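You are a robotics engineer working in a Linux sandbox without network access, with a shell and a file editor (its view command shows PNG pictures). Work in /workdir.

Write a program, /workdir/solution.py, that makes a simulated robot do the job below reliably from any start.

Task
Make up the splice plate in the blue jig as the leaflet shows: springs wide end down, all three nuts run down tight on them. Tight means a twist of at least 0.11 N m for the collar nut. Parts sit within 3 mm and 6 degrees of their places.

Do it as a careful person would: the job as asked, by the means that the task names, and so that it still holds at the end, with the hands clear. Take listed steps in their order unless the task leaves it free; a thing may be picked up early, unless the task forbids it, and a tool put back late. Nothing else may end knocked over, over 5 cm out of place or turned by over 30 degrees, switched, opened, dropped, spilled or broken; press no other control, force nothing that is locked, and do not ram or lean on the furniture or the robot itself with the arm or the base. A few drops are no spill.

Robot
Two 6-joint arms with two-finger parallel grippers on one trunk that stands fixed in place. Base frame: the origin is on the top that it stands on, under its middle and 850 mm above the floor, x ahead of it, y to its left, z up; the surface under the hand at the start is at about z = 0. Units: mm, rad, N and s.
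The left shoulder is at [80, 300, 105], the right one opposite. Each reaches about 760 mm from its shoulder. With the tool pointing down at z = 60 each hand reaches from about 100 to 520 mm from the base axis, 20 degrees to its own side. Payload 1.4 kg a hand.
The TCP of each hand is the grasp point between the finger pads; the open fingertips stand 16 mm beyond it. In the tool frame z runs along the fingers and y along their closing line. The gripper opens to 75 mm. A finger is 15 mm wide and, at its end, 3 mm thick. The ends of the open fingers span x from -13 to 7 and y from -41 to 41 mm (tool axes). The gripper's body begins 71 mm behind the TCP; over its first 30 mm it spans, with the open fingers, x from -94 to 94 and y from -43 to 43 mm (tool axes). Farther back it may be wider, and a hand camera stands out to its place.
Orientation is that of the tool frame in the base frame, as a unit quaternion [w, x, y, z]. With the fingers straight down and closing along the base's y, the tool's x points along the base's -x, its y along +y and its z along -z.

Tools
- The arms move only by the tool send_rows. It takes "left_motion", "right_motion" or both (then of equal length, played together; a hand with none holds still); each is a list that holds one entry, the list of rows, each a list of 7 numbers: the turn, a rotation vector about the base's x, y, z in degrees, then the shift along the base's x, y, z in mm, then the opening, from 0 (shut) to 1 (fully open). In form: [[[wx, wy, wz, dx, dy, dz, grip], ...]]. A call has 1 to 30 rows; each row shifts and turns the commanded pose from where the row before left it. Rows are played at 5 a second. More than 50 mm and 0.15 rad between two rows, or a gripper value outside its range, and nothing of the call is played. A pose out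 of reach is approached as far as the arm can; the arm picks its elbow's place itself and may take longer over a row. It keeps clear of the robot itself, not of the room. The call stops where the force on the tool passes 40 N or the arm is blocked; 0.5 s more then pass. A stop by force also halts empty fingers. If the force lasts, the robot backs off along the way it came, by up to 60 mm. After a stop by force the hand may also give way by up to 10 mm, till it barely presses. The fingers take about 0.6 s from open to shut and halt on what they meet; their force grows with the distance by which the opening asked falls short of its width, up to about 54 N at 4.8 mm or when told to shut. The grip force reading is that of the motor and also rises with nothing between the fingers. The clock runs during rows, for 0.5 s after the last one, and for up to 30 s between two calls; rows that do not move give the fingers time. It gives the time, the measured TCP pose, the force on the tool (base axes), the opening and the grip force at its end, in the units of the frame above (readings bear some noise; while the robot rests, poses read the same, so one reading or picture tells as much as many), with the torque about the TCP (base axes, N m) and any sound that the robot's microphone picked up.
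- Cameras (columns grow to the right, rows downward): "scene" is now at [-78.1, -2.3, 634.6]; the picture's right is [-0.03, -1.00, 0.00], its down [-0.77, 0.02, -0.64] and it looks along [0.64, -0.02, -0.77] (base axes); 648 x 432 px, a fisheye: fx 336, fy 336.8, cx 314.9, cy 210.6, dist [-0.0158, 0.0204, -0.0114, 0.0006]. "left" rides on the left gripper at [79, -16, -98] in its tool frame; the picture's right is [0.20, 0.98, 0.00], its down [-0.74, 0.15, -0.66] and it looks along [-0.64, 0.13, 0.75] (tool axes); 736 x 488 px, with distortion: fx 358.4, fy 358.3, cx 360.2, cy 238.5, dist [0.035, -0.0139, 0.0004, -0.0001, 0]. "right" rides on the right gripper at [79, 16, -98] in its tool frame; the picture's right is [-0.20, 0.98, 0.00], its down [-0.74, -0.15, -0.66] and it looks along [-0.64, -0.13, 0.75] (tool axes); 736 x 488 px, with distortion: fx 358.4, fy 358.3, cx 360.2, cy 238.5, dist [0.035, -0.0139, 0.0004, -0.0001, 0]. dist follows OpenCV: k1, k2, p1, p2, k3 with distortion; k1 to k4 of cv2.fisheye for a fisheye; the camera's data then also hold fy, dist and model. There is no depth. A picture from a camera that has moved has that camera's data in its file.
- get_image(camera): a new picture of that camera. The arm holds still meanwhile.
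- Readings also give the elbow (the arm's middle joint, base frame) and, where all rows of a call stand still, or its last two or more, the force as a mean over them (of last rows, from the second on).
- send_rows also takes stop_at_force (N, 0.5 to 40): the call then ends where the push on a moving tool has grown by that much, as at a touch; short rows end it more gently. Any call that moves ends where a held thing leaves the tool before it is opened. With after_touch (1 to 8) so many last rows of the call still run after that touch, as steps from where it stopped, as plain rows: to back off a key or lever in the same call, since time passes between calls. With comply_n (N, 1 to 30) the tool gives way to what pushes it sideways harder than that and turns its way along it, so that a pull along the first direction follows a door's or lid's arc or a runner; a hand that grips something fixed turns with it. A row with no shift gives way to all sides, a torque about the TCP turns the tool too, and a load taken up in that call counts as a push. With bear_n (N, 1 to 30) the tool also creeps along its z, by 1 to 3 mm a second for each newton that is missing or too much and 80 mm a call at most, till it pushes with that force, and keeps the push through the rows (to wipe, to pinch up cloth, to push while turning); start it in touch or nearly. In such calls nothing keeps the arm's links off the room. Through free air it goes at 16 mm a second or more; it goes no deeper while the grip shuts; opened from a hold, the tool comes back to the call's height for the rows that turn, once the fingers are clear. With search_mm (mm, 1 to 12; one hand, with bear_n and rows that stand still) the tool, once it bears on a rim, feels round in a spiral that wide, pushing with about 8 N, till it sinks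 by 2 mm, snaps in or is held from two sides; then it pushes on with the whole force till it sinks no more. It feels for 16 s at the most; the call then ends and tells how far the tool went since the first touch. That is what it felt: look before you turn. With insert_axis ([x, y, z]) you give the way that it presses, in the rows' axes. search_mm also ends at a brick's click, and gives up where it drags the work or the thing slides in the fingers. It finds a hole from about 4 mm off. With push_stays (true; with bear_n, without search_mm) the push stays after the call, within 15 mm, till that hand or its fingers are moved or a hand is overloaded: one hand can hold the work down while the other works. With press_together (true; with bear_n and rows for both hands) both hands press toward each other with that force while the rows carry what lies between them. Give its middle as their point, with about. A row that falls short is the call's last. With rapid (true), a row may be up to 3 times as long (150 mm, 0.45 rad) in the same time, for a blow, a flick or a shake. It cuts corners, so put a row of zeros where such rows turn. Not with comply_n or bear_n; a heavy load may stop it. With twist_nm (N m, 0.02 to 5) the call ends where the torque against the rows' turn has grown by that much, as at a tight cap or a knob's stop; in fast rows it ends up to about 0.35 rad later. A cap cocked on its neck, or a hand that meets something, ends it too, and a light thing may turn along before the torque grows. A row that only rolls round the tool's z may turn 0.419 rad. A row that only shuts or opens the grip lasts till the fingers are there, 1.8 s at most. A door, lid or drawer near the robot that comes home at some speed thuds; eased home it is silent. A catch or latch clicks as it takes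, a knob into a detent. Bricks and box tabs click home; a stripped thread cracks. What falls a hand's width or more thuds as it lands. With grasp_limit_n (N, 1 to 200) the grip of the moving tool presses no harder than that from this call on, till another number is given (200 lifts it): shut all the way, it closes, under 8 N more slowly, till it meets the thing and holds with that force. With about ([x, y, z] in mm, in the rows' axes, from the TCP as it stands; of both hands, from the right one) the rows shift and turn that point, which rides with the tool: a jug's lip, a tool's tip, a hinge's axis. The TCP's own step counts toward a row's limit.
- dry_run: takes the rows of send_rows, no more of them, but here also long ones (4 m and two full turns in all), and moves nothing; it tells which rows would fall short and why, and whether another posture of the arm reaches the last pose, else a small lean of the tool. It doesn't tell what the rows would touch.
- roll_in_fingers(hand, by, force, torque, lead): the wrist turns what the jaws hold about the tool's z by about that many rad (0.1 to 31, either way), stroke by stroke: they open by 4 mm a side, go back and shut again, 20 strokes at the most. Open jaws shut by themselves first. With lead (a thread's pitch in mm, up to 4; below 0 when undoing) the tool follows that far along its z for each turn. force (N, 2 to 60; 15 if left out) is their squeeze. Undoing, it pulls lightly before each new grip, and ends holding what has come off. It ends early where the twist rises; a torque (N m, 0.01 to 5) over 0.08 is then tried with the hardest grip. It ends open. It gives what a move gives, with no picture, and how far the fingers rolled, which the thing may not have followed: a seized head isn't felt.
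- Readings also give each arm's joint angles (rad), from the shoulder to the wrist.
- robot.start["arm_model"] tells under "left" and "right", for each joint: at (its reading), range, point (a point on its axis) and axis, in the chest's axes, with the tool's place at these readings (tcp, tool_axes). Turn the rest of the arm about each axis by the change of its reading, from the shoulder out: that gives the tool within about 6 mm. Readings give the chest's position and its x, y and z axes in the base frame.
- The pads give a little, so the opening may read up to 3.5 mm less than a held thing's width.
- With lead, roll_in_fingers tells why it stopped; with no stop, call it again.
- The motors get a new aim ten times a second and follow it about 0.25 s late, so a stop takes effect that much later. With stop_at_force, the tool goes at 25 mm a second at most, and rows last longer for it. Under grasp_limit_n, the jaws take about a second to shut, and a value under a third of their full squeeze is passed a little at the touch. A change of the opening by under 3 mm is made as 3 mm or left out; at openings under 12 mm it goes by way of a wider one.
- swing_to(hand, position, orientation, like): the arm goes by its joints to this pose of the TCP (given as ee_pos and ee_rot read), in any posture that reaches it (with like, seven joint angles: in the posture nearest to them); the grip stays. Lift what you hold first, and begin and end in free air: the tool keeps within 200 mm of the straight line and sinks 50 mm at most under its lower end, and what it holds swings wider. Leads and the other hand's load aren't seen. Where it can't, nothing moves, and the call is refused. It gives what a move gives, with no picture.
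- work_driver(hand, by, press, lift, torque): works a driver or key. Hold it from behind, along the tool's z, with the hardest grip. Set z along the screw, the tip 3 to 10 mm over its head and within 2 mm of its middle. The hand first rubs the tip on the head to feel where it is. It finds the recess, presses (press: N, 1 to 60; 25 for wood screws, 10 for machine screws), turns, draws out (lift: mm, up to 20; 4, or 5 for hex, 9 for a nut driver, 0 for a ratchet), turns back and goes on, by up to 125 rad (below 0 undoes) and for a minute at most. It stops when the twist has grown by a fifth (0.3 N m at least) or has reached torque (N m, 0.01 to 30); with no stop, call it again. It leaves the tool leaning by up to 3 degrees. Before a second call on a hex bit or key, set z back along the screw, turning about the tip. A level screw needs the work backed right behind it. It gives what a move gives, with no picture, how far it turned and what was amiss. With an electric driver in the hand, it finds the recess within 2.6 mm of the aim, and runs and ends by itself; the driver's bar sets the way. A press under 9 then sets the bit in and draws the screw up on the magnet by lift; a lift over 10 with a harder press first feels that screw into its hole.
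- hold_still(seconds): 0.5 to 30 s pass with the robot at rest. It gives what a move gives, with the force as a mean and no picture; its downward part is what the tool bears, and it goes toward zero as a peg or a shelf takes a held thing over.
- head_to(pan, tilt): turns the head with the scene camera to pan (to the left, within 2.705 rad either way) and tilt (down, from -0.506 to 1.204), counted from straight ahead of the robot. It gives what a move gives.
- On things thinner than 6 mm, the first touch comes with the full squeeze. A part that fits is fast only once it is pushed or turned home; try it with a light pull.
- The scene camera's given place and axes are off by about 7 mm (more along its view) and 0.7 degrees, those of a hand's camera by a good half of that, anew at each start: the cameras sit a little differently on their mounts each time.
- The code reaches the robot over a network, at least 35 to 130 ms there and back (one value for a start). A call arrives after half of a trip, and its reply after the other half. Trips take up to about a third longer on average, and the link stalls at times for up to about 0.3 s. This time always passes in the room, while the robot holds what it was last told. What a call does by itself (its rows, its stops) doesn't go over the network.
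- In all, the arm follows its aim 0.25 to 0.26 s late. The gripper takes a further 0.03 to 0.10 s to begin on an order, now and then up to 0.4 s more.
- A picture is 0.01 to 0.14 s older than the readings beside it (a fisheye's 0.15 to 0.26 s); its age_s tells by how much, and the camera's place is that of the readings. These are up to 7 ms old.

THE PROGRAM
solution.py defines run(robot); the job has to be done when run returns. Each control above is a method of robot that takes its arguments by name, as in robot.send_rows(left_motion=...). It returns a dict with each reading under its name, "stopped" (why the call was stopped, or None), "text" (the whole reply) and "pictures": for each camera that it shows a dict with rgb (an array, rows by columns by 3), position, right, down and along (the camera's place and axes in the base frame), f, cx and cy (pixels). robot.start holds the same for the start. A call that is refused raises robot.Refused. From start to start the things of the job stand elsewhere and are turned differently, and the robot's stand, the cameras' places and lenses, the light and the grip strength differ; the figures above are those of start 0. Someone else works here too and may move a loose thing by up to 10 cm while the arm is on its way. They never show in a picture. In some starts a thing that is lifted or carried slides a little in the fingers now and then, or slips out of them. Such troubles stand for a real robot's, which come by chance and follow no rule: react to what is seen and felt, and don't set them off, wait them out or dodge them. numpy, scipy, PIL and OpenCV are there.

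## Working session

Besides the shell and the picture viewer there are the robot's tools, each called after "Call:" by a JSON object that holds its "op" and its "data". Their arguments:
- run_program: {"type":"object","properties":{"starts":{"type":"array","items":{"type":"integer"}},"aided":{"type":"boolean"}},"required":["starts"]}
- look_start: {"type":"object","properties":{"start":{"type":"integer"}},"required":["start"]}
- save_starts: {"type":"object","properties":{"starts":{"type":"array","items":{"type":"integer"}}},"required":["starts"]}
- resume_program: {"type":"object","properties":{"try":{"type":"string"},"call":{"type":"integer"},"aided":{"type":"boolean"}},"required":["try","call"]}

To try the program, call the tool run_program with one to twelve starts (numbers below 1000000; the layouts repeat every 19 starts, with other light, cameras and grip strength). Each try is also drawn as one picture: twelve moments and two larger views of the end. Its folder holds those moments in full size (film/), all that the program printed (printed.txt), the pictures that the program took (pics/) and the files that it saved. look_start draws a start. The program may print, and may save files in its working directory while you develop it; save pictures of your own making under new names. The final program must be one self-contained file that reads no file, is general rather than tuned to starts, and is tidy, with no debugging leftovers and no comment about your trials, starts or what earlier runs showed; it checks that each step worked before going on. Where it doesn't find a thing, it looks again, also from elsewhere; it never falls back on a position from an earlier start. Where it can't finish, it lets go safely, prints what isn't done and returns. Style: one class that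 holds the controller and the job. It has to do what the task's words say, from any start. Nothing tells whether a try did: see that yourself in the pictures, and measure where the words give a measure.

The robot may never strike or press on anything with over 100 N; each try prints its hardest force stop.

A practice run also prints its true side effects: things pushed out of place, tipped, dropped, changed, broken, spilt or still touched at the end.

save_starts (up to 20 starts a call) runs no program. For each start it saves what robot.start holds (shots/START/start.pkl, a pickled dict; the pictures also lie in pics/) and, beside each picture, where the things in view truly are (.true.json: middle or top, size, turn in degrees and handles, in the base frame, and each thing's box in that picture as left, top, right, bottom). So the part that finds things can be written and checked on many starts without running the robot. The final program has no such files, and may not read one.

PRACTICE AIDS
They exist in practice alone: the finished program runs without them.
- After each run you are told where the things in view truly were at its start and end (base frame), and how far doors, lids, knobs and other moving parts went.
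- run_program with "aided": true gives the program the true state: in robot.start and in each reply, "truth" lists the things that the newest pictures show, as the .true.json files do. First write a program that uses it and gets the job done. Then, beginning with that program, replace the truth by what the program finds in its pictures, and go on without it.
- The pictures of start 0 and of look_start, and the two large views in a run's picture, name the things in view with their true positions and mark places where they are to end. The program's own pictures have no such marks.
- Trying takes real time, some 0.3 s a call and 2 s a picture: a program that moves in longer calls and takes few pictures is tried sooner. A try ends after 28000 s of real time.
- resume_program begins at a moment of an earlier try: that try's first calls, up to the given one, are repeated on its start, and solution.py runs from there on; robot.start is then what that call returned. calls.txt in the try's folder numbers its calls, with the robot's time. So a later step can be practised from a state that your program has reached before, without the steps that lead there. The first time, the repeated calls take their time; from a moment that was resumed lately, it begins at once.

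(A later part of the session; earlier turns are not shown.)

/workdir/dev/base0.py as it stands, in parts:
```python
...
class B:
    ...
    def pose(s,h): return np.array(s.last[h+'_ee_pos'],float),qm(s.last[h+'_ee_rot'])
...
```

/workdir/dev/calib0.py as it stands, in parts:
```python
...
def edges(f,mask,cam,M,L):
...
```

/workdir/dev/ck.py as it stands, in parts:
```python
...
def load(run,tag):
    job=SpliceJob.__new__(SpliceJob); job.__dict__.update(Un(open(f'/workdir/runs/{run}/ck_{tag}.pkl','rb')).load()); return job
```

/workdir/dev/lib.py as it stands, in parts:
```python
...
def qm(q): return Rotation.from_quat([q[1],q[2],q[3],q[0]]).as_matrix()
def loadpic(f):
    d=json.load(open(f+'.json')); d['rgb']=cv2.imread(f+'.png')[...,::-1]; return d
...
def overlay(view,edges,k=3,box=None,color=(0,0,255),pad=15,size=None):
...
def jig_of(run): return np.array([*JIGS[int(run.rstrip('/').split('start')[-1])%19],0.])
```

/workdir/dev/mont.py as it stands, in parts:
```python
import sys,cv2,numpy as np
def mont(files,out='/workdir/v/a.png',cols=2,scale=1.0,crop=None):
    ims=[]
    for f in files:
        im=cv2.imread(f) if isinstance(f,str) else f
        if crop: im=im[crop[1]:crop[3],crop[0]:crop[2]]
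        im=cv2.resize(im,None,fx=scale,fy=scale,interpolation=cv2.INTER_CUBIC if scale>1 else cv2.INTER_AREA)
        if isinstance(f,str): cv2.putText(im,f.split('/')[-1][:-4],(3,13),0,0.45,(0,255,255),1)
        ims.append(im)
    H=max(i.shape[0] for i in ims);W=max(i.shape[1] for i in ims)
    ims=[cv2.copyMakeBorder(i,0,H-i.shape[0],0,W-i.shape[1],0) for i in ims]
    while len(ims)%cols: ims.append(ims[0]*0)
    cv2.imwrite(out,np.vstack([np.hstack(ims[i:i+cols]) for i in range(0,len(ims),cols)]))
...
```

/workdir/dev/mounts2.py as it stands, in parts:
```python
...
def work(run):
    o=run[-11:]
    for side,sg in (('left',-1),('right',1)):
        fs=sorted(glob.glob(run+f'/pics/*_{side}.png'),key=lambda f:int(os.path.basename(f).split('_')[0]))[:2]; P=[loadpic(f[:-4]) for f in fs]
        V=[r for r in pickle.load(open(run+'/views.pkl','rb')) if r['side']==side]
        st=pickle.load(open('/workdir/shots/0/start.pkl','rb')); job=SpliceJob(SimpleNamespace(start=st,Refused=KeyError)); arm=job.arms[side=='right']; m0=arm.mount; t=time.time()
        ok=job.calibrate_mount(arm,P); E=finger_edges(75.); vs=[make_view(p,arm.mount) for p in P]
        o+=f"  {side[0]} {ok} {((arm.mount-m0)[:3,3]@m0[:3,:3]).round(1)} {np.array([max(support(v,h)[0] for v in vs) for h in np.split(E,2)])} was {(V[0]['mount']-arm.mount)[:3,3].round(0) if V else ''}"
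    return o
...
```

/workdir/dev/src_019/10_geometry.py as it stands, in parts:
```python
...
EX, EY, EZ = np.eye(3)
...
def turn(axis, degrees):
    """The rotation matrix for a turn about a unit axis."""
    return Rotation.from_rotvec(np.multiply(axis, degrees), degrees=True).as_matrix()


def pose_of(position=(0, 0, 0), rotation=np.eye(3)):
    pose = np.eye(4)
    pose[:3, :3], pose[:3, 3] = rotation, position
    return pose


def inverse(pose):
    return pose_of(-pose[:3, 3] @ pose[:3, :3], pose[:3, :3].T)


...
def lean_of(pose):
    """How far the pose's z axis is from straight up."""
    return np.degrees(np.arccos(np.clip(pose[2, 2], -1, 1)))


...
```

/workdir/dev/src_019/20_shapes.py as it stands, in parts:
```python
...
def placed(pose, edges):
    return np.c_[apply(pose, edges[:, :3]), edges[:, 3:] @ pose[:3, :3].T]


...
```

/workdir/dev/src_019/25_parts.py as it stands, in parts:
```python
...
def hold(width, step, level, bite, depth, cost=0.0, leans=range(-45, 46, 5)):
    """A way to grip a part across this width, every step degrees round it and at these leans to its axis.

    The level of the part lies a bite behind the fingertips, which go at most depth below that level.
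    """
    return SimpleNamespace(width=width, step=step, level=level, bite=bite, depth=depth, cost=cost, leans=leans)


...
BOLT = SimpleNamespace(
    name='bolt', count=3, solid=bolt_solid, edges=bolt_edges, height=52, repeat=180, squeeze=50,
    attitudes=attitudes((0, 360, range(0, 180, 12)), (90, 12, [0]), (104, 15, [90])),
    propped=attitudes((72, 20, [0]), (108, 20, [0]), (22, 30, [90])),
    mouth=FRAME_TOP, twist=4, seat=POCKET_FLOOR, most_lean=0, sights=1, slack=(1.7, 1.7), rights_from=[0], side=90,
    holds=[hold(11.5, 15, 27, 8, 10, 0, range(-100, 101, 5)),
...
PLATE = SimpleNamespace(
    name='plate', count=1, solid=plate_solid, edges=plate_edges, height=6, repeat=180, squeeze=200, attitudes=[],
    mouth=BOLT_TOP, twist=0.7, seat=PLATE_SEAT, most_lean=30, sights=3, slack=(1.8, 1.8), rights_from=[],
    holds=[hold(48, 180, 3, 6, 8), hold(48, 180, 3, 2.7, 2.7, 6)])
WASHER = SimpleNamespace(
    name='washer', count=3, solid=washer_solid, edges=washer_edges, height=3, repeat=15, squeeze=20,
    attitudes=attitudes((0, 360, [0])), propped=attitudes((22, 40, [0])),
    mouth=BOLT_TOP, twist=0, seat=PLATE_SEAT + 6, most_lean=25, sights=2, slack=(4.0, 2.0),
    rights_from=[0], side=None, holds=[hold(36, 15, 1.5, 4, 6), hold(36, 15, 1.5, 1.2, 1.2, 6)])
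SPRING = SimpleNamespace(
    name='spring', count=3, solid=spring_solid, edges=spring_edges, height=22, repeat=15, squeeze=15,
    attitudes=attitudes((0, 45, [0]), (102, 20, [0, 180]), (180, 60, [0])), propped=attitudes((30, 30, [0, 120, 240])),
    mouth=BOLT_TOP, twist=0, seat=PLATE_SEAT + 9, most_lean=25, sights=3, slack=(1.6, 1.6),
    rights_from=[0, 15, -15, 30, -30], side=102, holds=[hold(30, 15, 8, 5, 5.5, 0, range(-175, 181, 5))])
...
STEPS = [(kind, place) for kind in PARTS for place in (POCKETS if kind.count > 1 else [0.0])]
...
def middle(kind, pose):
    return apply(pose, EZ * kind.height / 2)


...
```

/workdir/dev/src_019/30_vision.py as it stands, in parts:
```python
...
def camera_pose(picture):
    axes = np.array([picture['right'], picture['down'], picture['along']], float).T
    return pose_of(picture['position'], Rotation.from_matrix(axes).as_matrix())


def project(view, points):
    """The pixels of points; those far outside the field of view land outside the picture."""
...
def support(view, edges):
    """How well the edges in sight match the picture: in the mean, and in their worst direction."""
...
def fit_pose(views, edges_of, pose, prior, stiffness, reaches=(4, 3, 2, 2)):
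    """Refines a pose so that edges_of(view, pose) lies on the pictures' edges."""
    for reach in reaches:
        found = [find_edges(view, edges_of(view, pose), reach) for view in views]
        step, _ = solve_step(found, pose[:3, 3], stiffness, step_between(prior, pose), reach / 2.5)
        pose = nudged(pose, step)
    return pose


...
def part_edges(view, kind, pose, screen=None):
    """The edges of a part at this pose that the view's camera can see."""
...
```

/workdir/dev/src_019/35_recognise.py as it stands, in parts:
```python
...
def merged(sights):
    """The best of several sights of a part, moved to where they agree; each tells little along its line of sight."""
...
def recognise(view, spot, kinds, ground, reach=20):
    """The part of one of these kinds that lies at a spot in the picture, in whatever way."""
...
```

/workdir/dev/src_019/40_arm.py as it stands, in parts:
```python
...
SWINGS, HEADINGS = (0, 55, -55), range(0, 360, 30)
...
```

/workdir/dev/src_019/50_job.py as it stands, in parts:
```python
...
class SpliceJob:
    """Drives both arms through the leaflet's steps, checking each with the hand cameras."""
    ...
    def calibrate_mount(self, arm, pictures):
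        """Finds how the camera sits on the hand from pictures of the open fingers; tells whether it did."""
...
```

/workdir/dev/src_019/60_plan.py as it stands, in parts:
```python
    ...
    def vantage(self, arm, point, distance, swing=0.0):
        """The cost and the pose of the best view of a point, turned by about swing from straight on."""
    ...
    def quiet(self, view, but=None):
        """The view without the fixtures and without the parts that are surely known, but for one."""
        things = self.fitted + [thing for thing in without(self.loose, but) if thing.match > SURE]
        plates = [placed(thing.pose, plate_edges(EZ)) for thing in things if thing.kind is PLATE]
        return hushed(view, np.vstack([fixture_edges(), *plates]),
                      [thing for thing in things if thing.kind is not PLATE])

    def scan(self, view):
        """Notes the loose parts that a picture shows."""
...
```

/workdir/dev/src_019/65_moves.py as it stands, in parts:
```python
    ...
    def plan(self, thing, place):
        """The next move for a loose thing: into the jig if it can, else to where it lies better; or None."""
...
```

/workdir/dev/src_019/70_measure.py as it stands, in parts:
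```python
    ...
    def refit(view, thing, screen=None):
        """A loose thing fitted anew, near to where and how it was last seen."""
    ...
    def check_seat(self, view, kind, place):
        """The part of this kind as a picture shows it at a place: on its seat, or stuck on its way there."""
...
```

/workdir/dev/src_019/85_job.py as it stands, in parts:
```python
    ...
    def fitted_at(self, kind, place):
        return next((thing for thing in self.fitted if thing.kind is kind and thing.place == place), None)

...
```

```bash
cd /workdir/dev; export OMP_NUM_THREADS=1 OPENBLAS_NUM_THREADS=1; cat mont.py; cat > replay.py <<'E'
# pseudo replay of an unaided run: poses from the pictures' own camera data
from lib import *
def pics(run):
    out={}
    for f in glob.glob(f'/workdir/runs/{run}/pics/*.png'):
        b=os.path.basename(f)[:-4]; n,s=b.split('_')[:2]
        if s!='scene' and int(n): out[int(n)]=(s,f[:-4])
    return dict(sorted(out.items()))
class Rep:
    Refused=KeyError
    def __init__(s,run):
        s.run=run; s.P=pics(run); s.start=pickle.load(open('/workdir/shots/0/start.pkl','rb'))
        s.nom={}
        for side in('left','right'):
            s.nom[side]=inverse(pose_of(s.start[side+'_ee_pos'],qm(s.start[side+'_ee_rot'])))@camera_pose(s.start['pictures'][side])
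        s.job=j=SpliceJob(s); j.stand=pose_of(-jig_of(run)); j.reading=dict(s.start)
        for arm in j.arms:
            first=[loadpic(f'/workdir/runs/{run}/pics/000_{arm.side}')]+[loadpic(f) for n,(sd,f) in s.P.items() if sd==arm.side][:1]
            j.calibrate_mount(arm,first)
    def get_image(s,camera): return {'pictures':{camera:s.pic}}
    def look(s,n,width=75):
        side,f=s.P[n]; s.pic=loadpic(f); j=s.job; arm=j.arms[side=='right']
        T=camera_pose(s.pic)@inverse(s.nom[side]); x,y,z,w=Rotation.from_matrix(T[:3,:3]).as_quat()
        j.reading[side+'_ee_pos']=T[:3,3]; j.reading[side+'_ee_rot']=[w,x,y,z]; j.reading[side+'_width']=width
        v=j.look(arm); arm.calibrated=arm.calibrated or v.anchored; v.n=n; return v
    def warm(s,upto):
        for n in s.P:
            if n<upto: s.look(n)
    def fit(s,*kinds):
        for kind,place in STEPS:
            if any(kind is k for k in kinds) and not s.job.fitted_at(kind,place): s.job.fitted.append(SimpleNamespace(kind=kind,place=place,pose=pose_of((0,place,kind.seat),turn(EZ,90)),match=1))
def tile(v,kind,pose,label,size=240,screen=None,dots=True):
    e=part_edges(v,kind,pose,screen); uv=project(v,placed(pose,kind.edges(EZ*999))[:,:3]); c=(uv.min(0)+uv.max(0))/2; r=(uv.max(0)-uv.min(0)).max()/2+18
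    im=overlay(v,e if dots else e[:0],box=np.r_[c-r,c+r],size=size); im=cv2.resize(im,(size,size)); cv2.putText(im,label,(2,14),0,.45,(0,255,255),1); return im
def grid(T,cols=6,f='/workdir/v/a.png'):
    while len(T)%cols: T.append(T[0]*0)
    cv2.imwrite(f,np.vstack([np.hstack(T[i:i+cols]) for i in range(0,len(T),cols)]))
E
cat > t133.py <<'E'
from replay import *
R=Rep('019_start133'); R.warm(60); R.fit(BOLT,PLATE,WASHER,SPRING); j=R.job; T=[]
for n in (432,434,436,452,454,456,475,477,479,482,484,531,536,538,734,736,738,740,742,744,769,771,773,797,799,801,824,826,828,849,851,853,856,858,860):
    v=R.look(n,45)
    if n<500: continue
    s=j.check_seat(v,SPRING,0.0); print(n,v.anchored,'%.2f'%s.match,s.pose[:3,3] if s.kind else None, v.pose[:3,3])
    if s.kind: T.append(tile(v,SPRING,s.pose,f'{n} {s.match:.2f} {s.pose[:2,3].round(1)}'))
grid(T)
E
time python t133.py
```

```text
import sys,cv2,numpy as np
def mont(files,out='/workdir/v/a.png',cols=2,scale=1.0,crop=None):
    ims=[]
    for f in files:
        im=cv2.imread(f) if isinstance(f,str) else f
        if crop: im=im[crop[1]:crop[3],crop[0]:crop[2]]
        im=cv2.resize(im,None,fx=scale,fy=scale,interpolation=cv2.INTER_CUBIC if scale>1 else cv2.INTER_AREA)
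        if isinstance(f,str): cv2.putText(im,f.split('/')[-1][:-4],(3,13),0,0.45,(0,255,255),1)
        ims.append(im)
    H=max(i.shape[0] for i in ims);W=max(i.shape[1] for i in ims)
    ims=[cv2.copyMakeBorder(i,0,H-i.shape[0],0,W-i.shape[1],0) for i in ims]
    while len(ims)%cols: ims.append(ims[0]*0)
    cv2.imwrite(out,np.vstack([np.hstack(ims[i:i+cols]) for i in range(0,len(ims),cols)]))
if __name__=='__main__':
    import argparse
    a=argparse.ArgumentParser();a.add_argument('f',nargs='+');a.add_argument('-c',type=int,default=2);a.add_argument('-s',type=float,default=1);a.add_argument('-o',default='/workdir/v/a.png');a.add_argument('-k',type=int,nargs=4)
    a=a.parse_args();mont(a.f,a.o,a.c,a.s,a.k)
531 True 0.65 [-0.45 -0.71 46.  ] [ 55.33 -29.14 222.76]
536 True 0.75 [-0.49  0.63 46.  ] [ -0.19  70.33 232.52]
538 True 0.60 [-0.77 -0.24 46.  ] [-65.39 -32.64 229.22]
734 True 0.68 [-1.61  0.43 45.99] [ -1.05  73.42 234.72]
736 True 0.57 [-2.61  0.12 46.  ] [-66.25 -35.61 230.96]
738 True 0.65 [-2.33 -0.23 46.  ] [-61.64  36.41 230.29]
740 True 0.58 [-2.24 -1.54 46.  ] [-22.41 173.51 223.82]
742 True 0.65 [-4.35 -3.01 46.  ] [ -67.96 -124.22  222.87]
744 True 0.63 [-1.64 -0.45 46.  ] [-67.92  33.92 220.53]
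769 True 0.72 [-1.17  0.59 46.  ] [-22.67  76.68 203.5 ]
771 True 0.54 [-0.93 -3.16 46.01] [-22.75 173.58 224.81]
773 True 0.68 [-0.59  1.2  46.  ] [ -70.35 -122.77  223.89]
797 True 0.71 [-1.74 -0.38 46.  ] [-21.77  74.34 205.29]
799 True 0.53 [-1.22  0.65 46.  ] [-22.56 173.05 224.85]
801 True 0.67 [-1.02  0.25 46.01] [ -72.75 -120.15  222.71]
824 True 0.73 [-1.4   0.92 46.01] [-19.38  77.87 206.31]
826 True 0.50 [-1.4   2.08 46.  ] [-22.94 174.08 225.55]
828 True 0.65 [-1.44  0.98 46.01] [ -71.24 -124.07  221.76]
849 True 0.73 [-1.4   0.91 46.  ] [-21.87  75.59 204.04]
851 True 0.50 [-1.69 -1.89 46.01] [-22.94 174.58 225.38]
853 True 0.69 [-1.11  0.62 46.  ] [ -71.91 -121.44  223.14]
856 True 0.64 [-2.    0.67 46.  ] [-27.42 171.86 220.9 ]
858 True 0.65 [-1.59  0.09 46.  ] [ -67.81 -123.76  223.83]
860 True 0.65 [-1.54  0.12 46.  ] [-65.39  35.94 221.3 ]
real	0m21.411s
user	0m17.864s
sys	0m1.605s
```

View /workdir/v/a.png

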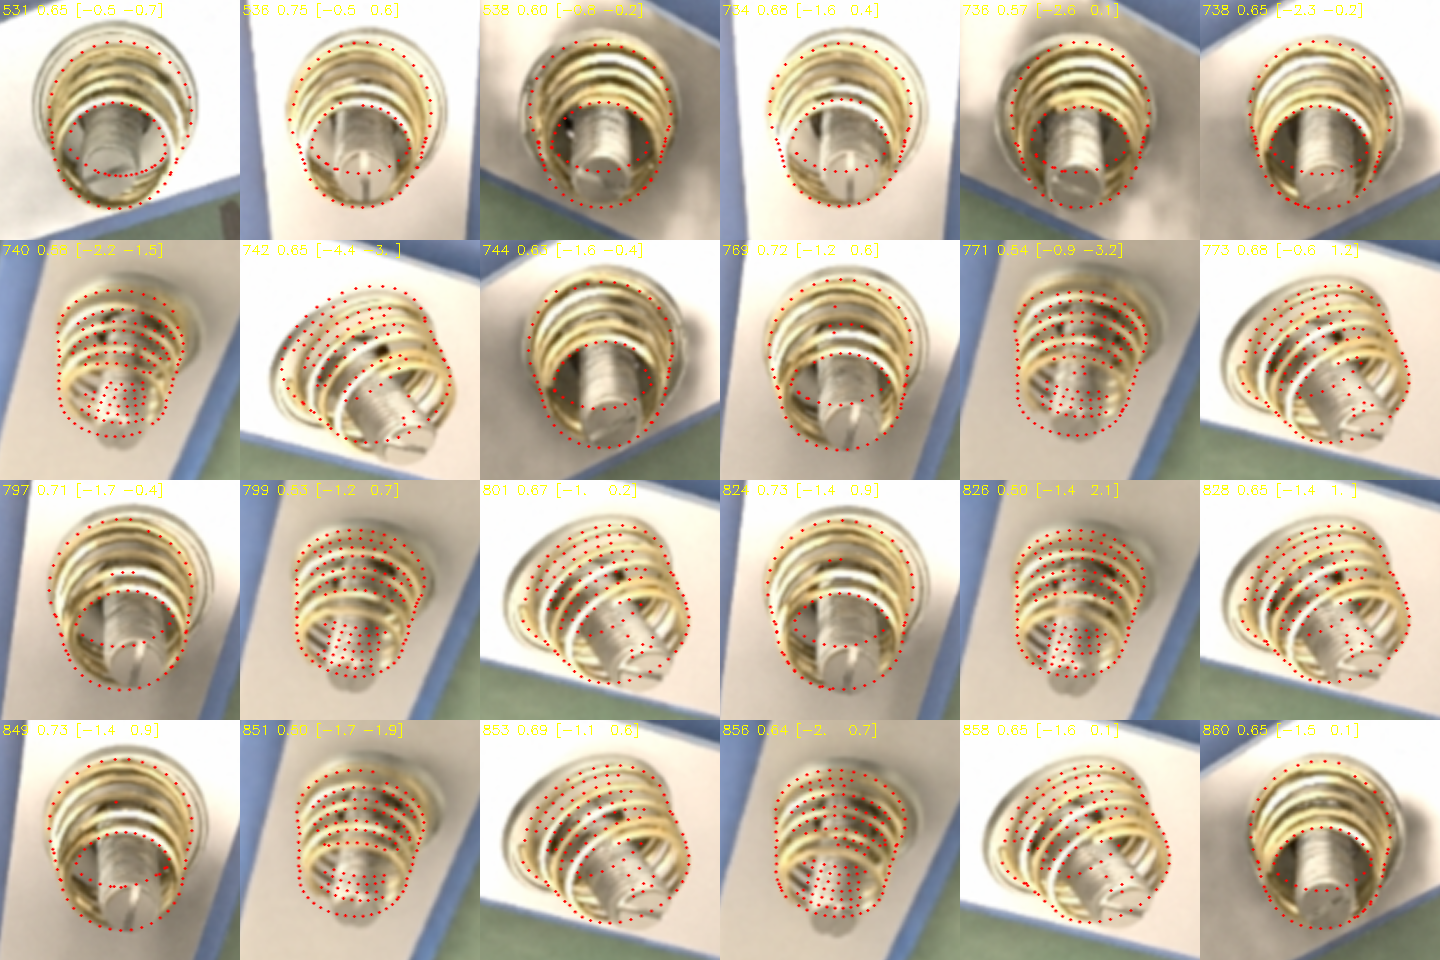

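```bash
cd /workdir/dev; export OMP_NUM_THREADS=1 OPENBLAS_NUM_THREADS=1; cat > seq.py <<'E'
import json,glob,os,sys,numpy as np
from lib import jig_of
run,a,b=sys.argv[1],float(sys.argv[2]),float(sys.argv[3]); J=jig_of(run)
T={int(l.split()[0]):float(l.split()[1]) for l in open(f'/workdir/runs/{run}/calls.txt') if l[0].isdigit()}
for f in sorted(glob.glob(f'/workdir/runs/{run}/pics/*.json'),key=lambda f:int(os.path.basename(f).split('_')[0])):
    n=int(os.path.basename(f).split('_')[0]); t=T.get(n,0)
    if a<t<b:
        j=json.load(open(f)); p=np.array(j['position'])-J; print(f"{n}{os.path.basename(f).split('_')[1][0]} {t:.0f}s {p[0]:.0f},{p[1]:.0f},{p[2]:.0f}",end=' | ')
E
python seq.py 019_start143 400 1900; echo; echo; python seq.py 019_start138 0 400; cat > t133b.py <<'E'
from replay import *
R=Rep('019_start133'); R.warm(60); R.fit(BOLT,PLATE,WASHER,SPRING); j=R.job; T=[]
for n in (432,434,436,452,454,456,475,477,479,482,484,531,536,538,734,736,738): R.look(n,45)
for ns in ((740,742,744),(769,771,773),(797,799,801),(824,826,828),(849,851,853),(856,858,860)):
    S=[j.check_seat(R.look(n,75),PLATE,0.0) for n in ns]; print(ns,[('%.2f'%s.match,s.pose[:2,3].round(1).tolist()) for s in S],merged(S).pose[:2,3])
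E
python t133b.py
```

```text
271l 407s -68,113,172 | 280l 414s -64,111,222 | 282l 416s -31,168,231 | 286r 421s -80,-321,191 | 288r 424s -80,-320,146 | 298r 450s 68,-53,222 | 305r 459s 78,-47,194 | 315r 470s 78,-46,161 | 325r 478s 76,-55,214 | 330l 483s -6,70,228 | 335r 491s -83,-383,191 | 337r 496s -79,-383,146 | 345r 511s -56,-160,223 | 352r 532s -56,-159,196 | 363r 551s -58,-160,165 | 372r 571s -59,-160,219 | 374r 580s -92,-74,218 | 378l 586s -31,174,222 | 380l 588s -70,-132,226 | 382l 589s -71,31,221 | 384l 591s -27,170,228 | 386l 595s -49,43,228 | 390r 599s 173,-425,99 | 392r 601s 175,-402,76 | 406l 618s -30,173,222 | 408l 624s -71,-132,224 | 410l 626s -70,32,223 | 412l 628s -28,171,227 | 414l 630s -48,43,228 | 417r 634s 8,-371,187 | 420r 640s 11,-372,158 | 429r 647s 12,-374,157 | 431r 648s -124,-269,173 | 447r 664s -122,-272,182 | 451l 673s -151,-203,187 | 453l 675s -151,-205,156 | 463l 683s -82,109,225 | 469l 695s -81,109,201 | 483l 723s -80,107,170 | 492l 747s -80,107,219 | 494l 753s -28,168,230 | 496l 757s -49,48,233 | 498l 760s -42,30,219 | 500l 764s -41,29,191 | 513l 775s -40,31,214 | 515l 777s -29,168,230 | 517l 779s -47,47,232 | 520l 783s -8,72,227 | 522l 784s -62,-39,230 | 525r 790s -18,-361,187 | 527r 796s -18,-360,156 | 541l 808s -31,172,221 | 543l 810s -70,-129,226 | 545l 812s -70,30,220 | 548l 816s -18,79,201 | 550l 818s -20,76,163 | 557l 830s -22,75,146 | 569l 841s -27,79,202 | 571l 842s -29,173,224 | 573l 846s -74,-130,225 | 575l 847s -27,74,201 | 577l 849s -23,79,163 | 583l 861s -23,79,146 | 596l 891s -24,77,203 | 598l 896s -30,171,224 | 600l 901s -75,-128,224 | 602l 906s -23,74,202 | 604l 913s -22,78,163 | 611l 920s -22,77,146 | 624l 948s -26,79,203 | 626l 951s -28,173,223 | 628l 955s -75,-130,226 | 630l 960s -33,170,221 | 632l 969s -70,-132,224 |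 634l 978s -71,31,222 | 636l 980s -2,75,226 | 638l 982s -67,-40,232 | 640l 984s -8,75,228 | 642l 986s -64,-37,234 | 644l 989s -68,31,231 | 646l 992s 8,-27,227 | 649l 1004s -71,-122,231 | 652r 1008s 145,-412,157 | 654r 1011s 201,-421,84 | 656r 1015s 198,-406,63 | 672l 1046s -31,174,222 | 675l 1052s -69,-131,226 | 677l 1055s -69,32,219 | 679l 1065s 10,-27,229 | 681l 1069s -72,-123,231 | 684r 1072s 48,-322,225 | 686r 1076s 196,-424,100 | 688r 1081s 196,-408,74 | 702l 1111s -30,174,220 | 704l 1114s -69,-130,228 | 706l 1120s -70,31,220 | 708l 1125s 10,-27,229 | 710l 1129s -72,-122,231 | 713r 1136s 146,-408,160 | 715r 1141s 105,-376,94 | 717r 1146s 111,-356,76 | 733l 1180s -31,174,221 | 735l 1181s -70,-131,225 | 737l 1182s -70,32,222 | 739l 1184s 10,-27,228 | 741l 1186s -72,-125,232 | 744r 1189s 49,-321,226 | 746r 1190s 112,-376,97 | 748r 1193s 122,-359,72 | 762l 1218s -31,175,222 | 764l 1222s -70,-130,227 | 766l 1223s -70,32,221 | 768l 1225s 10,-28,228 | 770l 1227s -72,-123,230 | 773r 1228s 48,-318,226 | 775r 1230s 123,-378,83 | 777r 1232s 133,-356,62 | 787r 1240s 144,-336,70 | 789r 1242s -23,-310,87 | 806r 1270s 2,-340,79 | 810l 1282s -125,-117,186 | 812l 1285s -125,-124,156 | 820l 1293s -59,-40,228 | 826l 1299s -59,-40,201 | 842l 1324s -60,-42,167 | 852l 1339s -60,-40,219 | 854l 1340s 8,-27,229 | 856l 1342s -74,-122,236 | 858l 1343s -30,166,232 | 860l 1344s -49,44,233 | 862l 1346s -74,114,229 | 866r 1350s 84,-294,187 | 868r 1353s 91,-293,146 | 876r 1364s 96,-289,155 | 879r 1372s 40,-243,169 | 895r 1406s 38,-242,182 | 899l 1413s -104,-163,189 | 901l 1418s -106,-164,148 | 910l 1436s -58,47,230 | 916l 1448s -58,44,203 | 925l 1466s 55,159,194 | 932l 1475s 20,21,198 | 940l 1492s 22,20,198 | 948l 1508s 22,20,197 | 954l 1515s 21,22,195 | 959l 1525s 22,22,194 | 966l 1531s 22,21,194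 | 973l 1544s 21,21,194 | 979l 1554s 21,21,192 | 987l 1565s -12,15,192 | 997l 1576s -9,73,232 | 999l 1578s -64,-41,234 | 1001l 1580s -67,31,231 | 1004r 1585s 122,-355,174 | 1006r 1588s 130,-358,135 | 1013r 1601s 135,-354,146 | 1017r 1612s 8,-250,158 | 1032r 1640s 18,-253,169 | 1036l 1647s -146,-159,190 | 1038l 1650s -151,-160,146 | 1046l 1668s -61,-54,231 | 1052l 1680s -58,-57,205 | 1058l 1692s 67,39,196 | 1063l 1700s -5,-84,200 | 1070l 1716s -5,-84,199 | 1079l 1735s -7,-83,198 | 1087l 1748s -7,-82,195 | 1095l 1754s -6,-84,200 | 1103l 1767s -6,-82,195 | 1109l 1778s -5,-84,194 | 1115l 1790s -6,-83,194 | 1123l 1822s -63,-57,190 | 1132l 1832s 24,-32,233 | 1134l 1834s -71,-123,234 | 1136l 1836s -79,-33,218 | 1138l 1838s -27,172,221 | 1140l 1840s -73,-128,225 | 1142l 1842s -70,32,222 | 1144l 1843s 10,-26,228 | 1146l 1845s -72,-124,230 | 1148l 1846s -80,-123,216 | 1150l 1848s -83,-123,171 | 1163l 1875s -82,-121,212 | 1165l 1877s 9,-27,232 | 1167l 1879s -27,173,219 | 1169l 1881s -71,-131,228 | 1171l 1884s -71,30,221 | 1174l 1890s 11,-27,228 | 1176l 1892s -73,-124,231 | 1178l 1894s -182,156,251 | 1180l 1896s -133,220,246 | 1182l 1897s 0,339,247 | 1184l 1899s -80,66,248 | 

8s 15s -361,-484,632 | 11s 19s -384,-442,632 | 14s 22s -369,-538,632 | 15l 24s -118,-170,251 | 17l 27s -96,-134,255 | 20l 32s 11,-167,239 | 22l 36s -87,-52,236 | 24r 43s -140,-846,250 | 28r 61s -38,-364,121 | 32l 83s -92,-6,246 | 35l 98s -80,106,183 | 38l 123s 9,225,150 | 41l 140s 9,179,141 | 44l 162s -54,-97,245 | 47l 164s -169,-202,245 | 50l 166s -156,-270,246 | 53l 169s -47,-250,244 | 56l 173s -107,194,140 | 58l 179s -102,211,128 | 71l 189s -100,224,124 | 74l 194s -94,-195,133 | 91l 218s -117,-195,136 | 94l 220s 40,-259,202 | 96l 222s 45,-257,186 | 108l 231s -83,90,202 | 115l 240s -82,88,174 | 133l 260s -82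,88,208 | 135l 261s -127,153,200 | 137l 263s -124,153,185 | 149l 274s -78,27,198 | 155l 286s -77,30,175 | (740, 742, 744) [('0.82', [-0.2, -0.5]), ('0.81', [-0.1, -4.7]), ('0.71', [-0.3, -0.9])] [ 0.59 -1.95]
(769, 771, 773) [('0.78', [0.6, -1.0]), ('0.84', [0.5, -0.6]), ('0.81', [1.1, -4.5])] [ 1.24 -3.25]
(797, 799, 801) [('0.79', [0.5, -0.8]), ('0.83', [0.4, -0.7]), ('0.80', [1.0, -4.4])] [ 1.11 -3.19]
(824, 826, 828) [('0.79', [0.3, -0.2]), ('0.83', [0.3, 0.1]), ('0.83', [0.5, -4.6])] [ 1.   -2.73]
(849, 851, 853) [('0.76', [0.4, -0.4]), ('0.85', [0.3, -0.4]), ('0.85', [0.7, -0.5])] [ 0.47 -0.67]
(856, 858, 860) [('0.84', [0.4, -0.4]), ('0.82', [0.4, -0.5]), ('0.72', [0.4, -0.8])] [ 0.35 -0.66]
```

View /workdir/runs/019_start143/film.png

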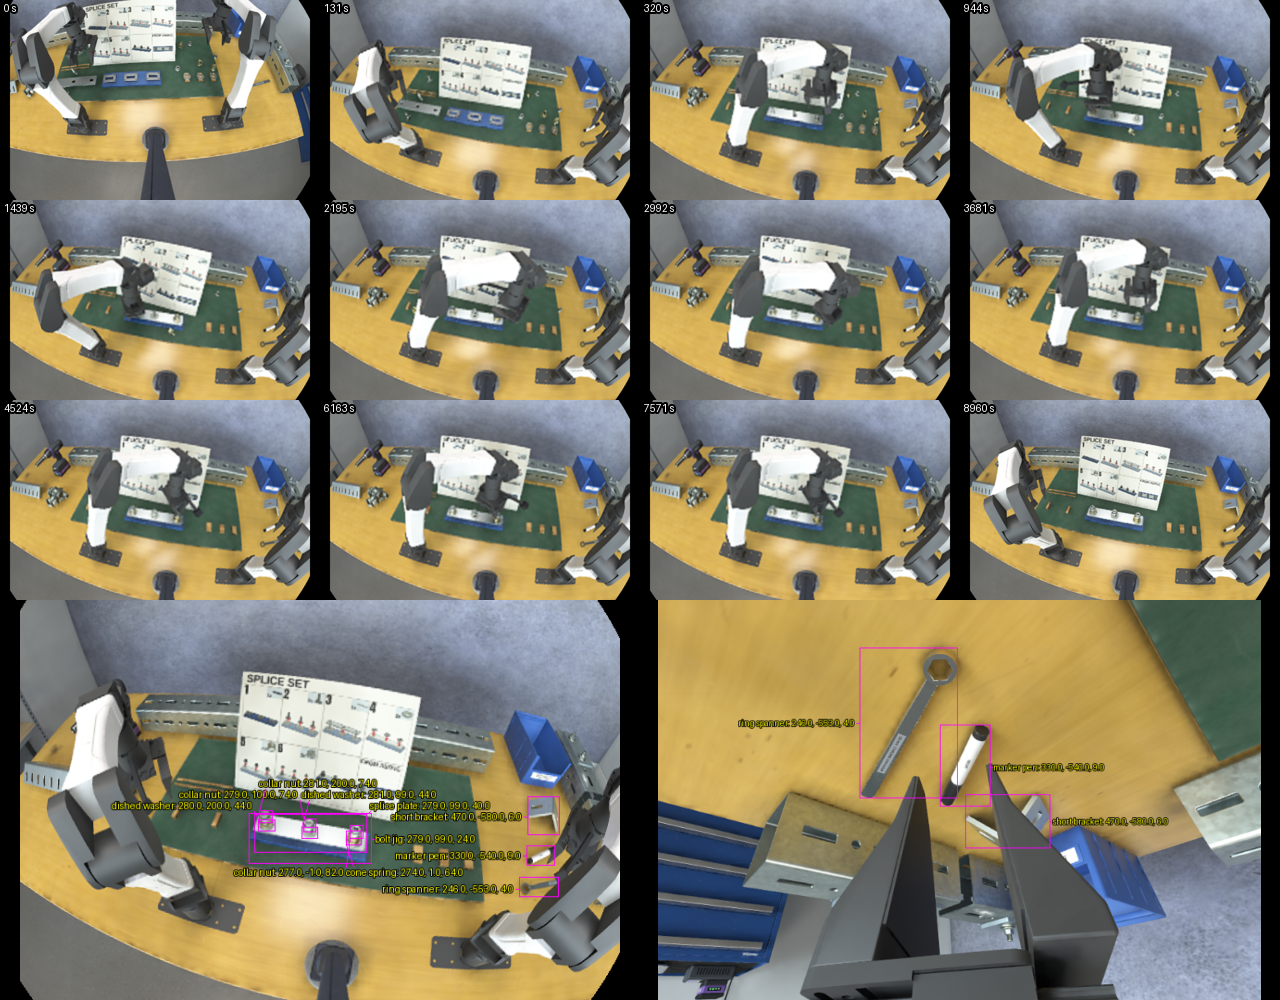

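```bash
cd /workdir/dev; export OMP_NUM_THREADS=1 OPENBLAS_NUM_THREADS=1; tail -12 ../runs/019_start138/calls.txt; ls ../runs/019_start138/pics | grep png | tail -8; grep -n get_image ../runs/019_start138/calls.txt | tail -8; cat > t143.py <<'E'
from replay import *
R=Rep('019_start143'); R.warm(60); R.fit(BOLT,PLATE,WASHER); j=R.job; T=[]
for n in (378,380,382,384,386,406,408,410,412,414): R.look(n)
for n,place in ((520,0),(522,0),(636,0),(638,0),(640,0),(642,0),(644,0),(646,-100),(649,-100),(997,0),(999,0),(1001,0),(852,-100),(854,-100),(856,-100),(1132,-100),(1134,-100),(1136,-100)):
    v=R.look(n,75)
    s=j.check_seat(v,SPRING,place); print(n,v.anchored,'%.2f'%s.match,s.pose[:3,3] if s.kind else None)
    if s.kind: T.append(tile(v,SPRING,s.pose,f'{n} {s.match:.2f} {s.pose[:2,3].round(1)}'))
grid(T)
for ns in ((378,380,382),(406,408,410),(541,543,545),(569,571,573),(596,598,600),(624,626,628),(630,632,634),(672,675,677),(702,704,706),(733,735,737),(762,764,766),(1138,1140,1142)):
    S=[j.check_seat(R.look(n,75),PLATE,0.0) for n in ns]; print(ns,[('%.2f'%s.match,s.pose[:2,3].round(1).tolist()) for s in S],merged(S).pose[:2,3])
E
python t143.py
```

```text
148 271.3 s send_rows
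149 273.6 s send_rows
150 275.2 s send_rows
151 276.8 s send_rows
152 276.9 s get_image
153 285.2 s send_rows
154 286.4 s send_rows
155 286.5 s get_image
156 290.2 s send_rows
157 291.8 s send_rows
158 293.2 s send_rows
159 327.0 s send_rows
115_left.png
133_left.png
135_left.png
137_left.png
149_left.png
155_left.png
174_left.png
178_left.png
97:97 221.7 s get_image
113:113 237.6 s get_image
115:115 239.9 s get_image
117:117 242.7 s get_image
128:128 255.4 s get_image
134:134 260.0 s get_image
152:152 276.9 s get_image
155:155 286.5 s get_image
520 True 0.51 [ 0.64  4.73 46.  ]
522 True 0.37 [-2.7  -3.32 46.  ]
636 True 0.49 [-0.03  2.43 46.  ]
638 True 0.42 [-3.62 -2.73 46.  ]
640 True 0.46 [ 0.1   2.41 46.  ]
642 True 0.42 [-3.09 -1.   46.  ]
644 True 0.37 [-4.2  -0.15 46.  ]
646 True 0.41 [ -0.71 -96.99  46.  ]
649 True 0.41 [  -4.24 -101.41   46.  ]
997 True 0.50 [-0.32  2.81 46.01]
999 True 0.49 [-3.   -1.24 46.  ]
1001 True 0.42 [-3.23  2.32 46.  ]
852 True 0.72 [  0.79 -99.77  46.  ]
854 True 0.78 [   0.3  -100.29   46.  ]
856 True 0.62 [  -0.2  -100.22   46.  ]
1132 True 0.78 [   2.29 -100.43   46.  ]
1134 True 0.61 [   0.68 -100.54   46.  ]
1136 False 0.71 [  1.76 -99.97  46.  ]
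(378, 380, 382) [('0.76', [1.2, -0.7]), ('0.77', [1.1, -0.7]), ('0.79', [1.7, -2.0])] [ 1.04 -1.37]
(406, 408, 410) [('0.75', [1.1, -0.8]), ('0.80', [1.5, -0.6]), ('0.76', [1.7, -2.1])] [ 1.11 -1.53]
(541, 543, 545) [('0.76', [1.2, -0.7]), ('0.79', [1.2, -0.6]), ('0.66', [1.7, -2.4])] [ 1.01 -1.65]
(569, 571, 573) [('0.89', [-0.4, 0.6]), ('0.74', [-0.4, 1.2]), ('0.72', [-0.4, 1.0])] [-0.43  0.96]
(596, 598, 600) [('0.86', [0.6, -1.6]), ('0.81', [0.5, -1.4]), ('0.72', [0.5, -1.4])] [ 0.52 -1.4 ]
(624, 626, 628) [('0.88', [-0.6, -1.7]), ('0.80', [-0.6, -1.5]), ('0.76', [-0.8, -1.5])] [-0.69 -1.47]
(630, 632, 634) [('0.81', [-0.7, -1.4]), ('0.79', [-0.7, -1.5]), ('0.75', [-0.7, -1.7])] [-0.7  -1.61]
(672, 675, 677) [('0.81', [-0.6, -1.4]), ('0.80', [-0.7, -1.5]), ('0.83', [-0.7, -1.8])] [-0.68 -1.66]
(702, 704, 706) [('0.83', [-0.6, -1.4]), ('0.76', [-0.7, -1.6]), ('0.81', [-0.8, -2.1])] [-0.74 -1.93]
(733, 735, 737) [('0.83', [-0.6, -1.4]), ('0.81', [-0.7, -1.5]), ('0.81', [-0.7, -1.7])] [-0.68 -1.6 ]
(762, 764, 766) [('0.82', [-0.6, -1.4]), ('0.79', [-0.7, -1.5]), ('0.82', [-0.7, -2.0])] [-0.73 -1.81]
(1138, 1140, 1142) [('0.75', [0.2, -1.5]), ('0.59', [0.0, -1.9]), ('0.67', [0.1, -2.1])] [ 0.09 -1.98]
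```

View /workdir/v/a.png

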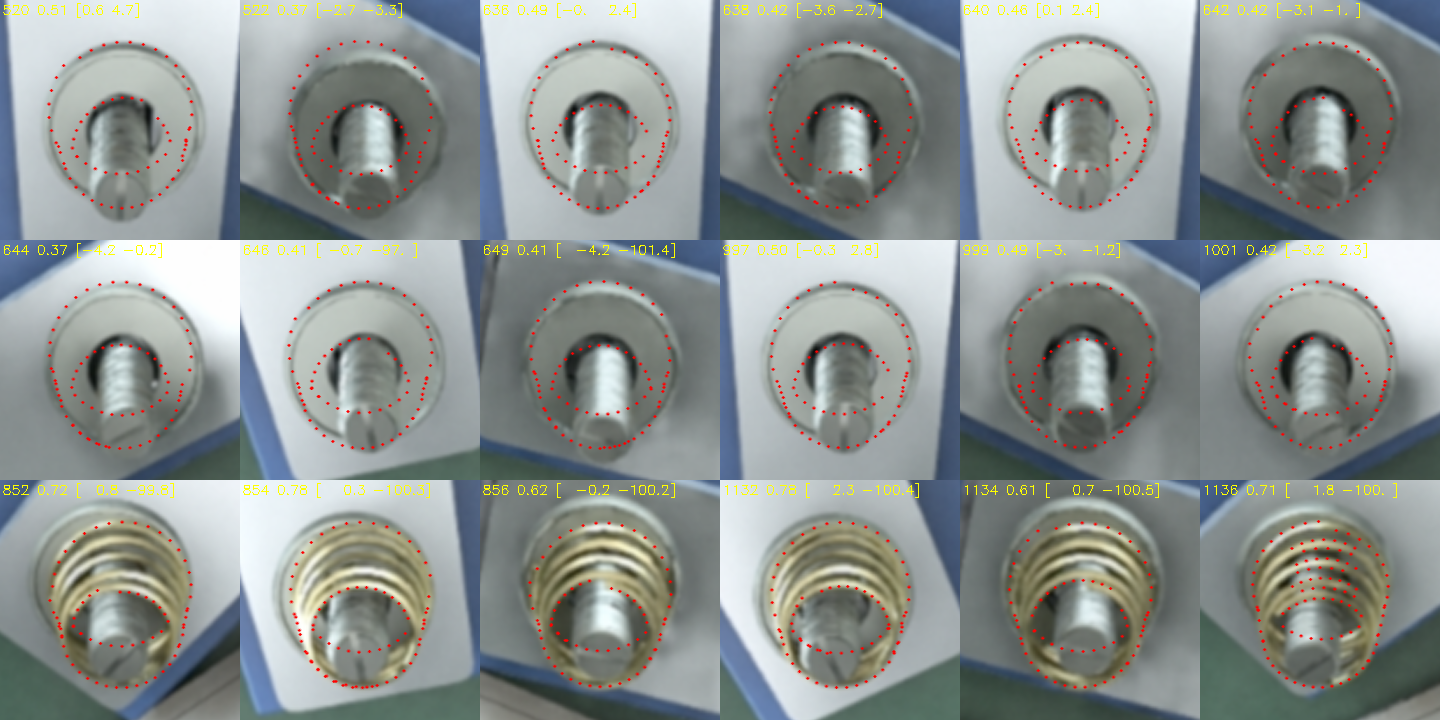

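```bash
cd /workdir/dev; export OMP_NUM_THREADS=1 OPENBLAS_NUM_THREADS=1; python seq.py 019_start138 0 400 >/dev/null; cat > t138.py <<'E'
from replay import *
R=Rep('019_start138'); j=R.job
for n in (17,20,22,28): R.look(n)
for n in (32,35,38,41,44,47,50,53):
    v=R.look(n); j.scan(v)
for t in j.loose: print(t.kind.name,'%.2f'%t.match,middle(t.kind,t.pose),lean_of(t.pose))
for n in (56,58,71,74,91,94,96,108,115,133,135,137,149,155,174,178): R.look(n,30)
print(j.state[:3],j.state[3:16],[a.calibrated for a in j.arms])
j.loose=[t for t in j.loose if t.kind is not BOLT or t.pose[0,3]>100]
j.fitted=[SimpleNamespace(kind=BOLT,place=p,pose=pose_of((0,p,26),turn(EZ,90))) for p in (100,0)]
for a in j.arms: a.trim=np.eye(4)
pickle.dump((j.state,j.stand,[(a.mount,a.calibrated) for a in j.arms],[(t.kind.name,t.pose,t.match) for t in j.loose]),open('s138.pkl','wb'))
b=[t for t in j.loose if t.kind is BOLT][0]
m=j.plan(b,-100.); print(m and (m.grip.lean,m.grip.hold.level,m.grip.taking,m.direct))
for sw in SWINGS: print(j.vantage(j.arms[0],middle(BOLT,b.pose),210,sw)[0])
mont([R.P[n][1]+'.png' for n in (35,38,41,178)],scale=.8)
E
python t138.py; grep -h "plan bolt\|ATTEMPT bolt" ../runs/018_start119/dev.txt ../runs/017_start100/dev.txt; grep -h "bare bolt" /dev/null; python - <<'E'
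import pickle
for r in ('018_start119','017_start100'):
    L=pickle.load(open(f'/workdir/runs/{r}/log.pkl','rb')); s={}
    for n,i,k,e,_ in L[:70]:
        for t in e.get('truth',[]):
            if t['name']=='bare bolt': s[tuple(t['centre'])]=t['yaw']
    print(r,s)
E
```

```text
plate 0.78 [ -0.28 293.1   27.08] 0.14140791181578033
bolt 0.54 [-55.86 201.66  38.03] 0.09044127289863095
bolt 0.57 [-56.86 337.85  38.47] 1.5912394162205812
bolt 0.55 [208.05 358.93  24.61] 104.1650534410252
bolt 0.41 [162.9  328.08  38.02] 0.06931883546993066
nut 0.76 [ -44.83 -204.16   18.67] 0.7338643712596021
spring 0.77 [  64.72 -267.5    22.92] 0.13019620178128788
washer 0.79 [   0.57 -255.4    22.52] 0.05540134232824415
spring 0.71 [  69.8  -319.74   22.93] 0.13035749757845022
nut 0.47 [ -63.93 -438.4     6.51] 0.06005545074432819
washer 0.70 [   0.8  -319.87   22.52] 0.07509817301865263
washer 0.55 [   0.27 -385.33   22.73] 0.7237876424026628
nut 0.73 [ 140.43 -319.8    18.51] 0.06079979718848327
spring 0.75 [  80.03 -413.09   22.92] 0.08543788343133388
[ 6.98  0.87 -0.07] [ 0.18 -0.22  0.53  0.99  0.19 -1.73  0.75  0.94 -0.05 -0.37 -0.56  0.92 -1.8 ] [np.True_, np.True_]
None
inf
inf
inf
  42 t108 ATTEMPT bolt 100.0 cpu 45
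  42 t108  plan bolt 100.0 ('left', 'lean', 35, 'lvl', 27, 'bite', 8, 'open', 30.5, 'give', 0.0, 'relay')
  77 t150 ATTEMPT bolt 100.0 cpu 49
  77 t150  plan bolt 100.0 ('left', 'lean', 0, 'lvl', 27, 'bite', 8, 'open', 30.5, 'give', 0.0, 'direct')
 118 t191 ATTEMPT bolt 0.0 cpu 52
 118 t191  plan bolt 0.0 ('left', 'lean', 50, 'lvl', 41, 'bite', 6, 'open', 30.5, 'give', 0.0, 'relay')
 149 t232 ATTEMPT bolt 0.0 cpu 58
 149 t232  plan bolt 0.0 ('left', 'lean', 0, 'lvl', 27, 'bite', 8, 'open', 30.5, 'give', 0.0, 'direct')
 188 t271 ATTEMPT bolt -100.0 cpu 60
 188 t271  plan bolt -100.0 ('left', 'lean', 0, 'lvl', 27, 'bite', 8, 'open', 30.5, 'give', 0.0, 'direct')
  92 t254 ATTEMPT bolt 100.0 cpu 113
  92 t254  plan bolt 100.0 ('left', 'lean', 30, 'lvl', 27, 'bite', 8, 'open', 30.5, 'give', 0.0, 'relay')
 125 t294 ATTEMPT bolt 100.0 cpu 118
 125 t294  plan bolt 100.0 ('left', 'lean', 0, 'lvl', 27, 'bite', 8, 'open', 30.5, 'give', 0.0, 'direct')
 166 t343 ATTEMPT bolt 0.0 cpu 120
 166 t343  plan bolt 0.0 ('left', 'lean', 50, 'lvl', 41, 'bite', 6, 'open', 30.5, 'give', 0.0, 'relay')
 195 t383 ATTEMPT bolt 0.0 cpu 125
 195 t383  plan bolt 0.0 ('left', 'lean', 0, 'lvl', 27, 'bite', 8, 'open', 30.5, 'give', 0.0, 'direct')
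 237 t430 ATTEMPT bolt -100.0 cpu 127
 237 t430  plan bolt -100.0 ('left', 'lean', 0, 'lvl', 27, 'bite', 8, 'open', 30.5, 'give', 0.0, 'direct')
018_start119 {(441.0, 827.0, 38.0): -27.0, (224.0, 701.0, 38.0): 150.0, (223.0, 837.0, 38.0): -112.0, (223.0, 838.0, 38.0): -112.0, (224.0, 840.0, 68.0): -112.0, (304.0, 319.0, 74.0): 138.0, (307.0, 319.0, 68.0): 137.0, (310.0, 319.0, 59.0): 137.0, (311.0, 319.0, 55.0): 137.0, (311.0, 319.0, 52.0): 137.0, (311.0, 319.0, 49.0): 137.0, (311.0, 319.0, 47.0): 137.0, (310.0, 319.0, 44.0): 137.0, (311.0, 319.0, 42.0): 137.0, (310.0, 319.0, 40.0): 137.0, (313.0, 319.0, 38.0): 137.0}
017_start100 {(441.0, 827.0, 38.0): -27.0, (224.0, 701.0, 38.0): 150.0, (223.0, 837.0, 38.0): -112.0}
```

View /workdir/v/a.png

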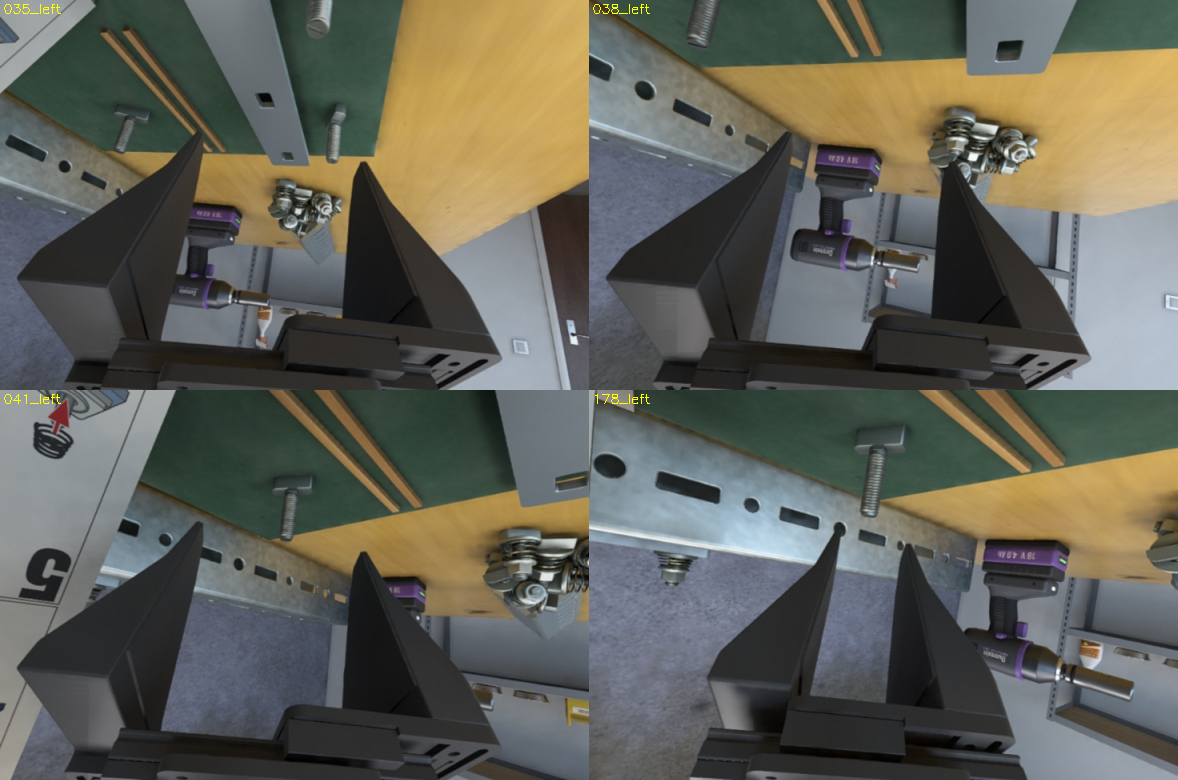

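```bash
cd /workdir/dev; export OMP_NUM_THREADS=1 OPENBLAS_NUM_THREADS=1; cat > t138b.py <<'E'
from replay import *
R=Rep('019_start138'); j=R.job; V={}
for n in R.P: V[n]=R.look(n,75 if n<55 else 30)
up=SimpleNamespace(kind=BOLT,pose=pose_of((161,327,12),turn(EZ,-27)),match=.41,failures=0)
T=[]
for n in (35,41,178):
    v=V[n]; q=j.quiet(v); a=j.refit(q,up); b=recognise(q,middle(BOLT,up.pose),[BOLT],j.ground,16)
    print(n,v.pose[:3,3],'up %.2f'%a.match,middle(BOLT,a.pose),'rec %.2f'%b.match,middle(BOLT,b.pose),lean_of(b.pose))
    T+=[tile(v,BOLT,a.pose,'up %.2f'%a.match),tile(v,BOLT,b.pose,'rec %.2f'%b.match)]
    for m in V:
        if m in (35,41,178): print('   rec in',m,'%.2f'%np.mean(support(V[m],part_edges(V[m],BOLT,b.pose))),'%.2f'%j.refit(j.quiet(V[m]),b).match)
grid(T)
j.loose=[up]; m=j.plan(up,-100.); print(m and (m.grip.lean,m.grip.hold.level,m.grip.taking,m.direct))
print(V[174].pose[:3,3])
E
python t138b.py
```

```text
35 [-75.35 102.16 184.35] up 0.49 [161.92 329.15  37.77] rec 0.48 [161.61 328.82  38.01] 0.07492767511516356
   rec in 35 0.51 0.48
   rec in 41 0.29 0.55
   rec in 178 0.24 0.50
41 [ 11.48 175.05 138.85] up 0.55 [163.52 328.55  37.59] rec 0.54 [162.9  327.95  38.01] 0.09102451486975656
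   rec in 35 0.34 0.48
   rec in 41 0.54 0.55
   rec in 178 0.46 0.50
178 [ 18.26 223.43 100.46] up 0.50 [165.22 329.4   37.05] rec 0.46 [163.55 328.28  38.02] 0.07389343489609933
   rec in 35 0.28 0.48
   rec in 41 0.49 0.55
   rec in 178 0.45 0.50
(50, 27, np.float64(2.405019796270436), False)
[-71.34  31.12 207.17]
```

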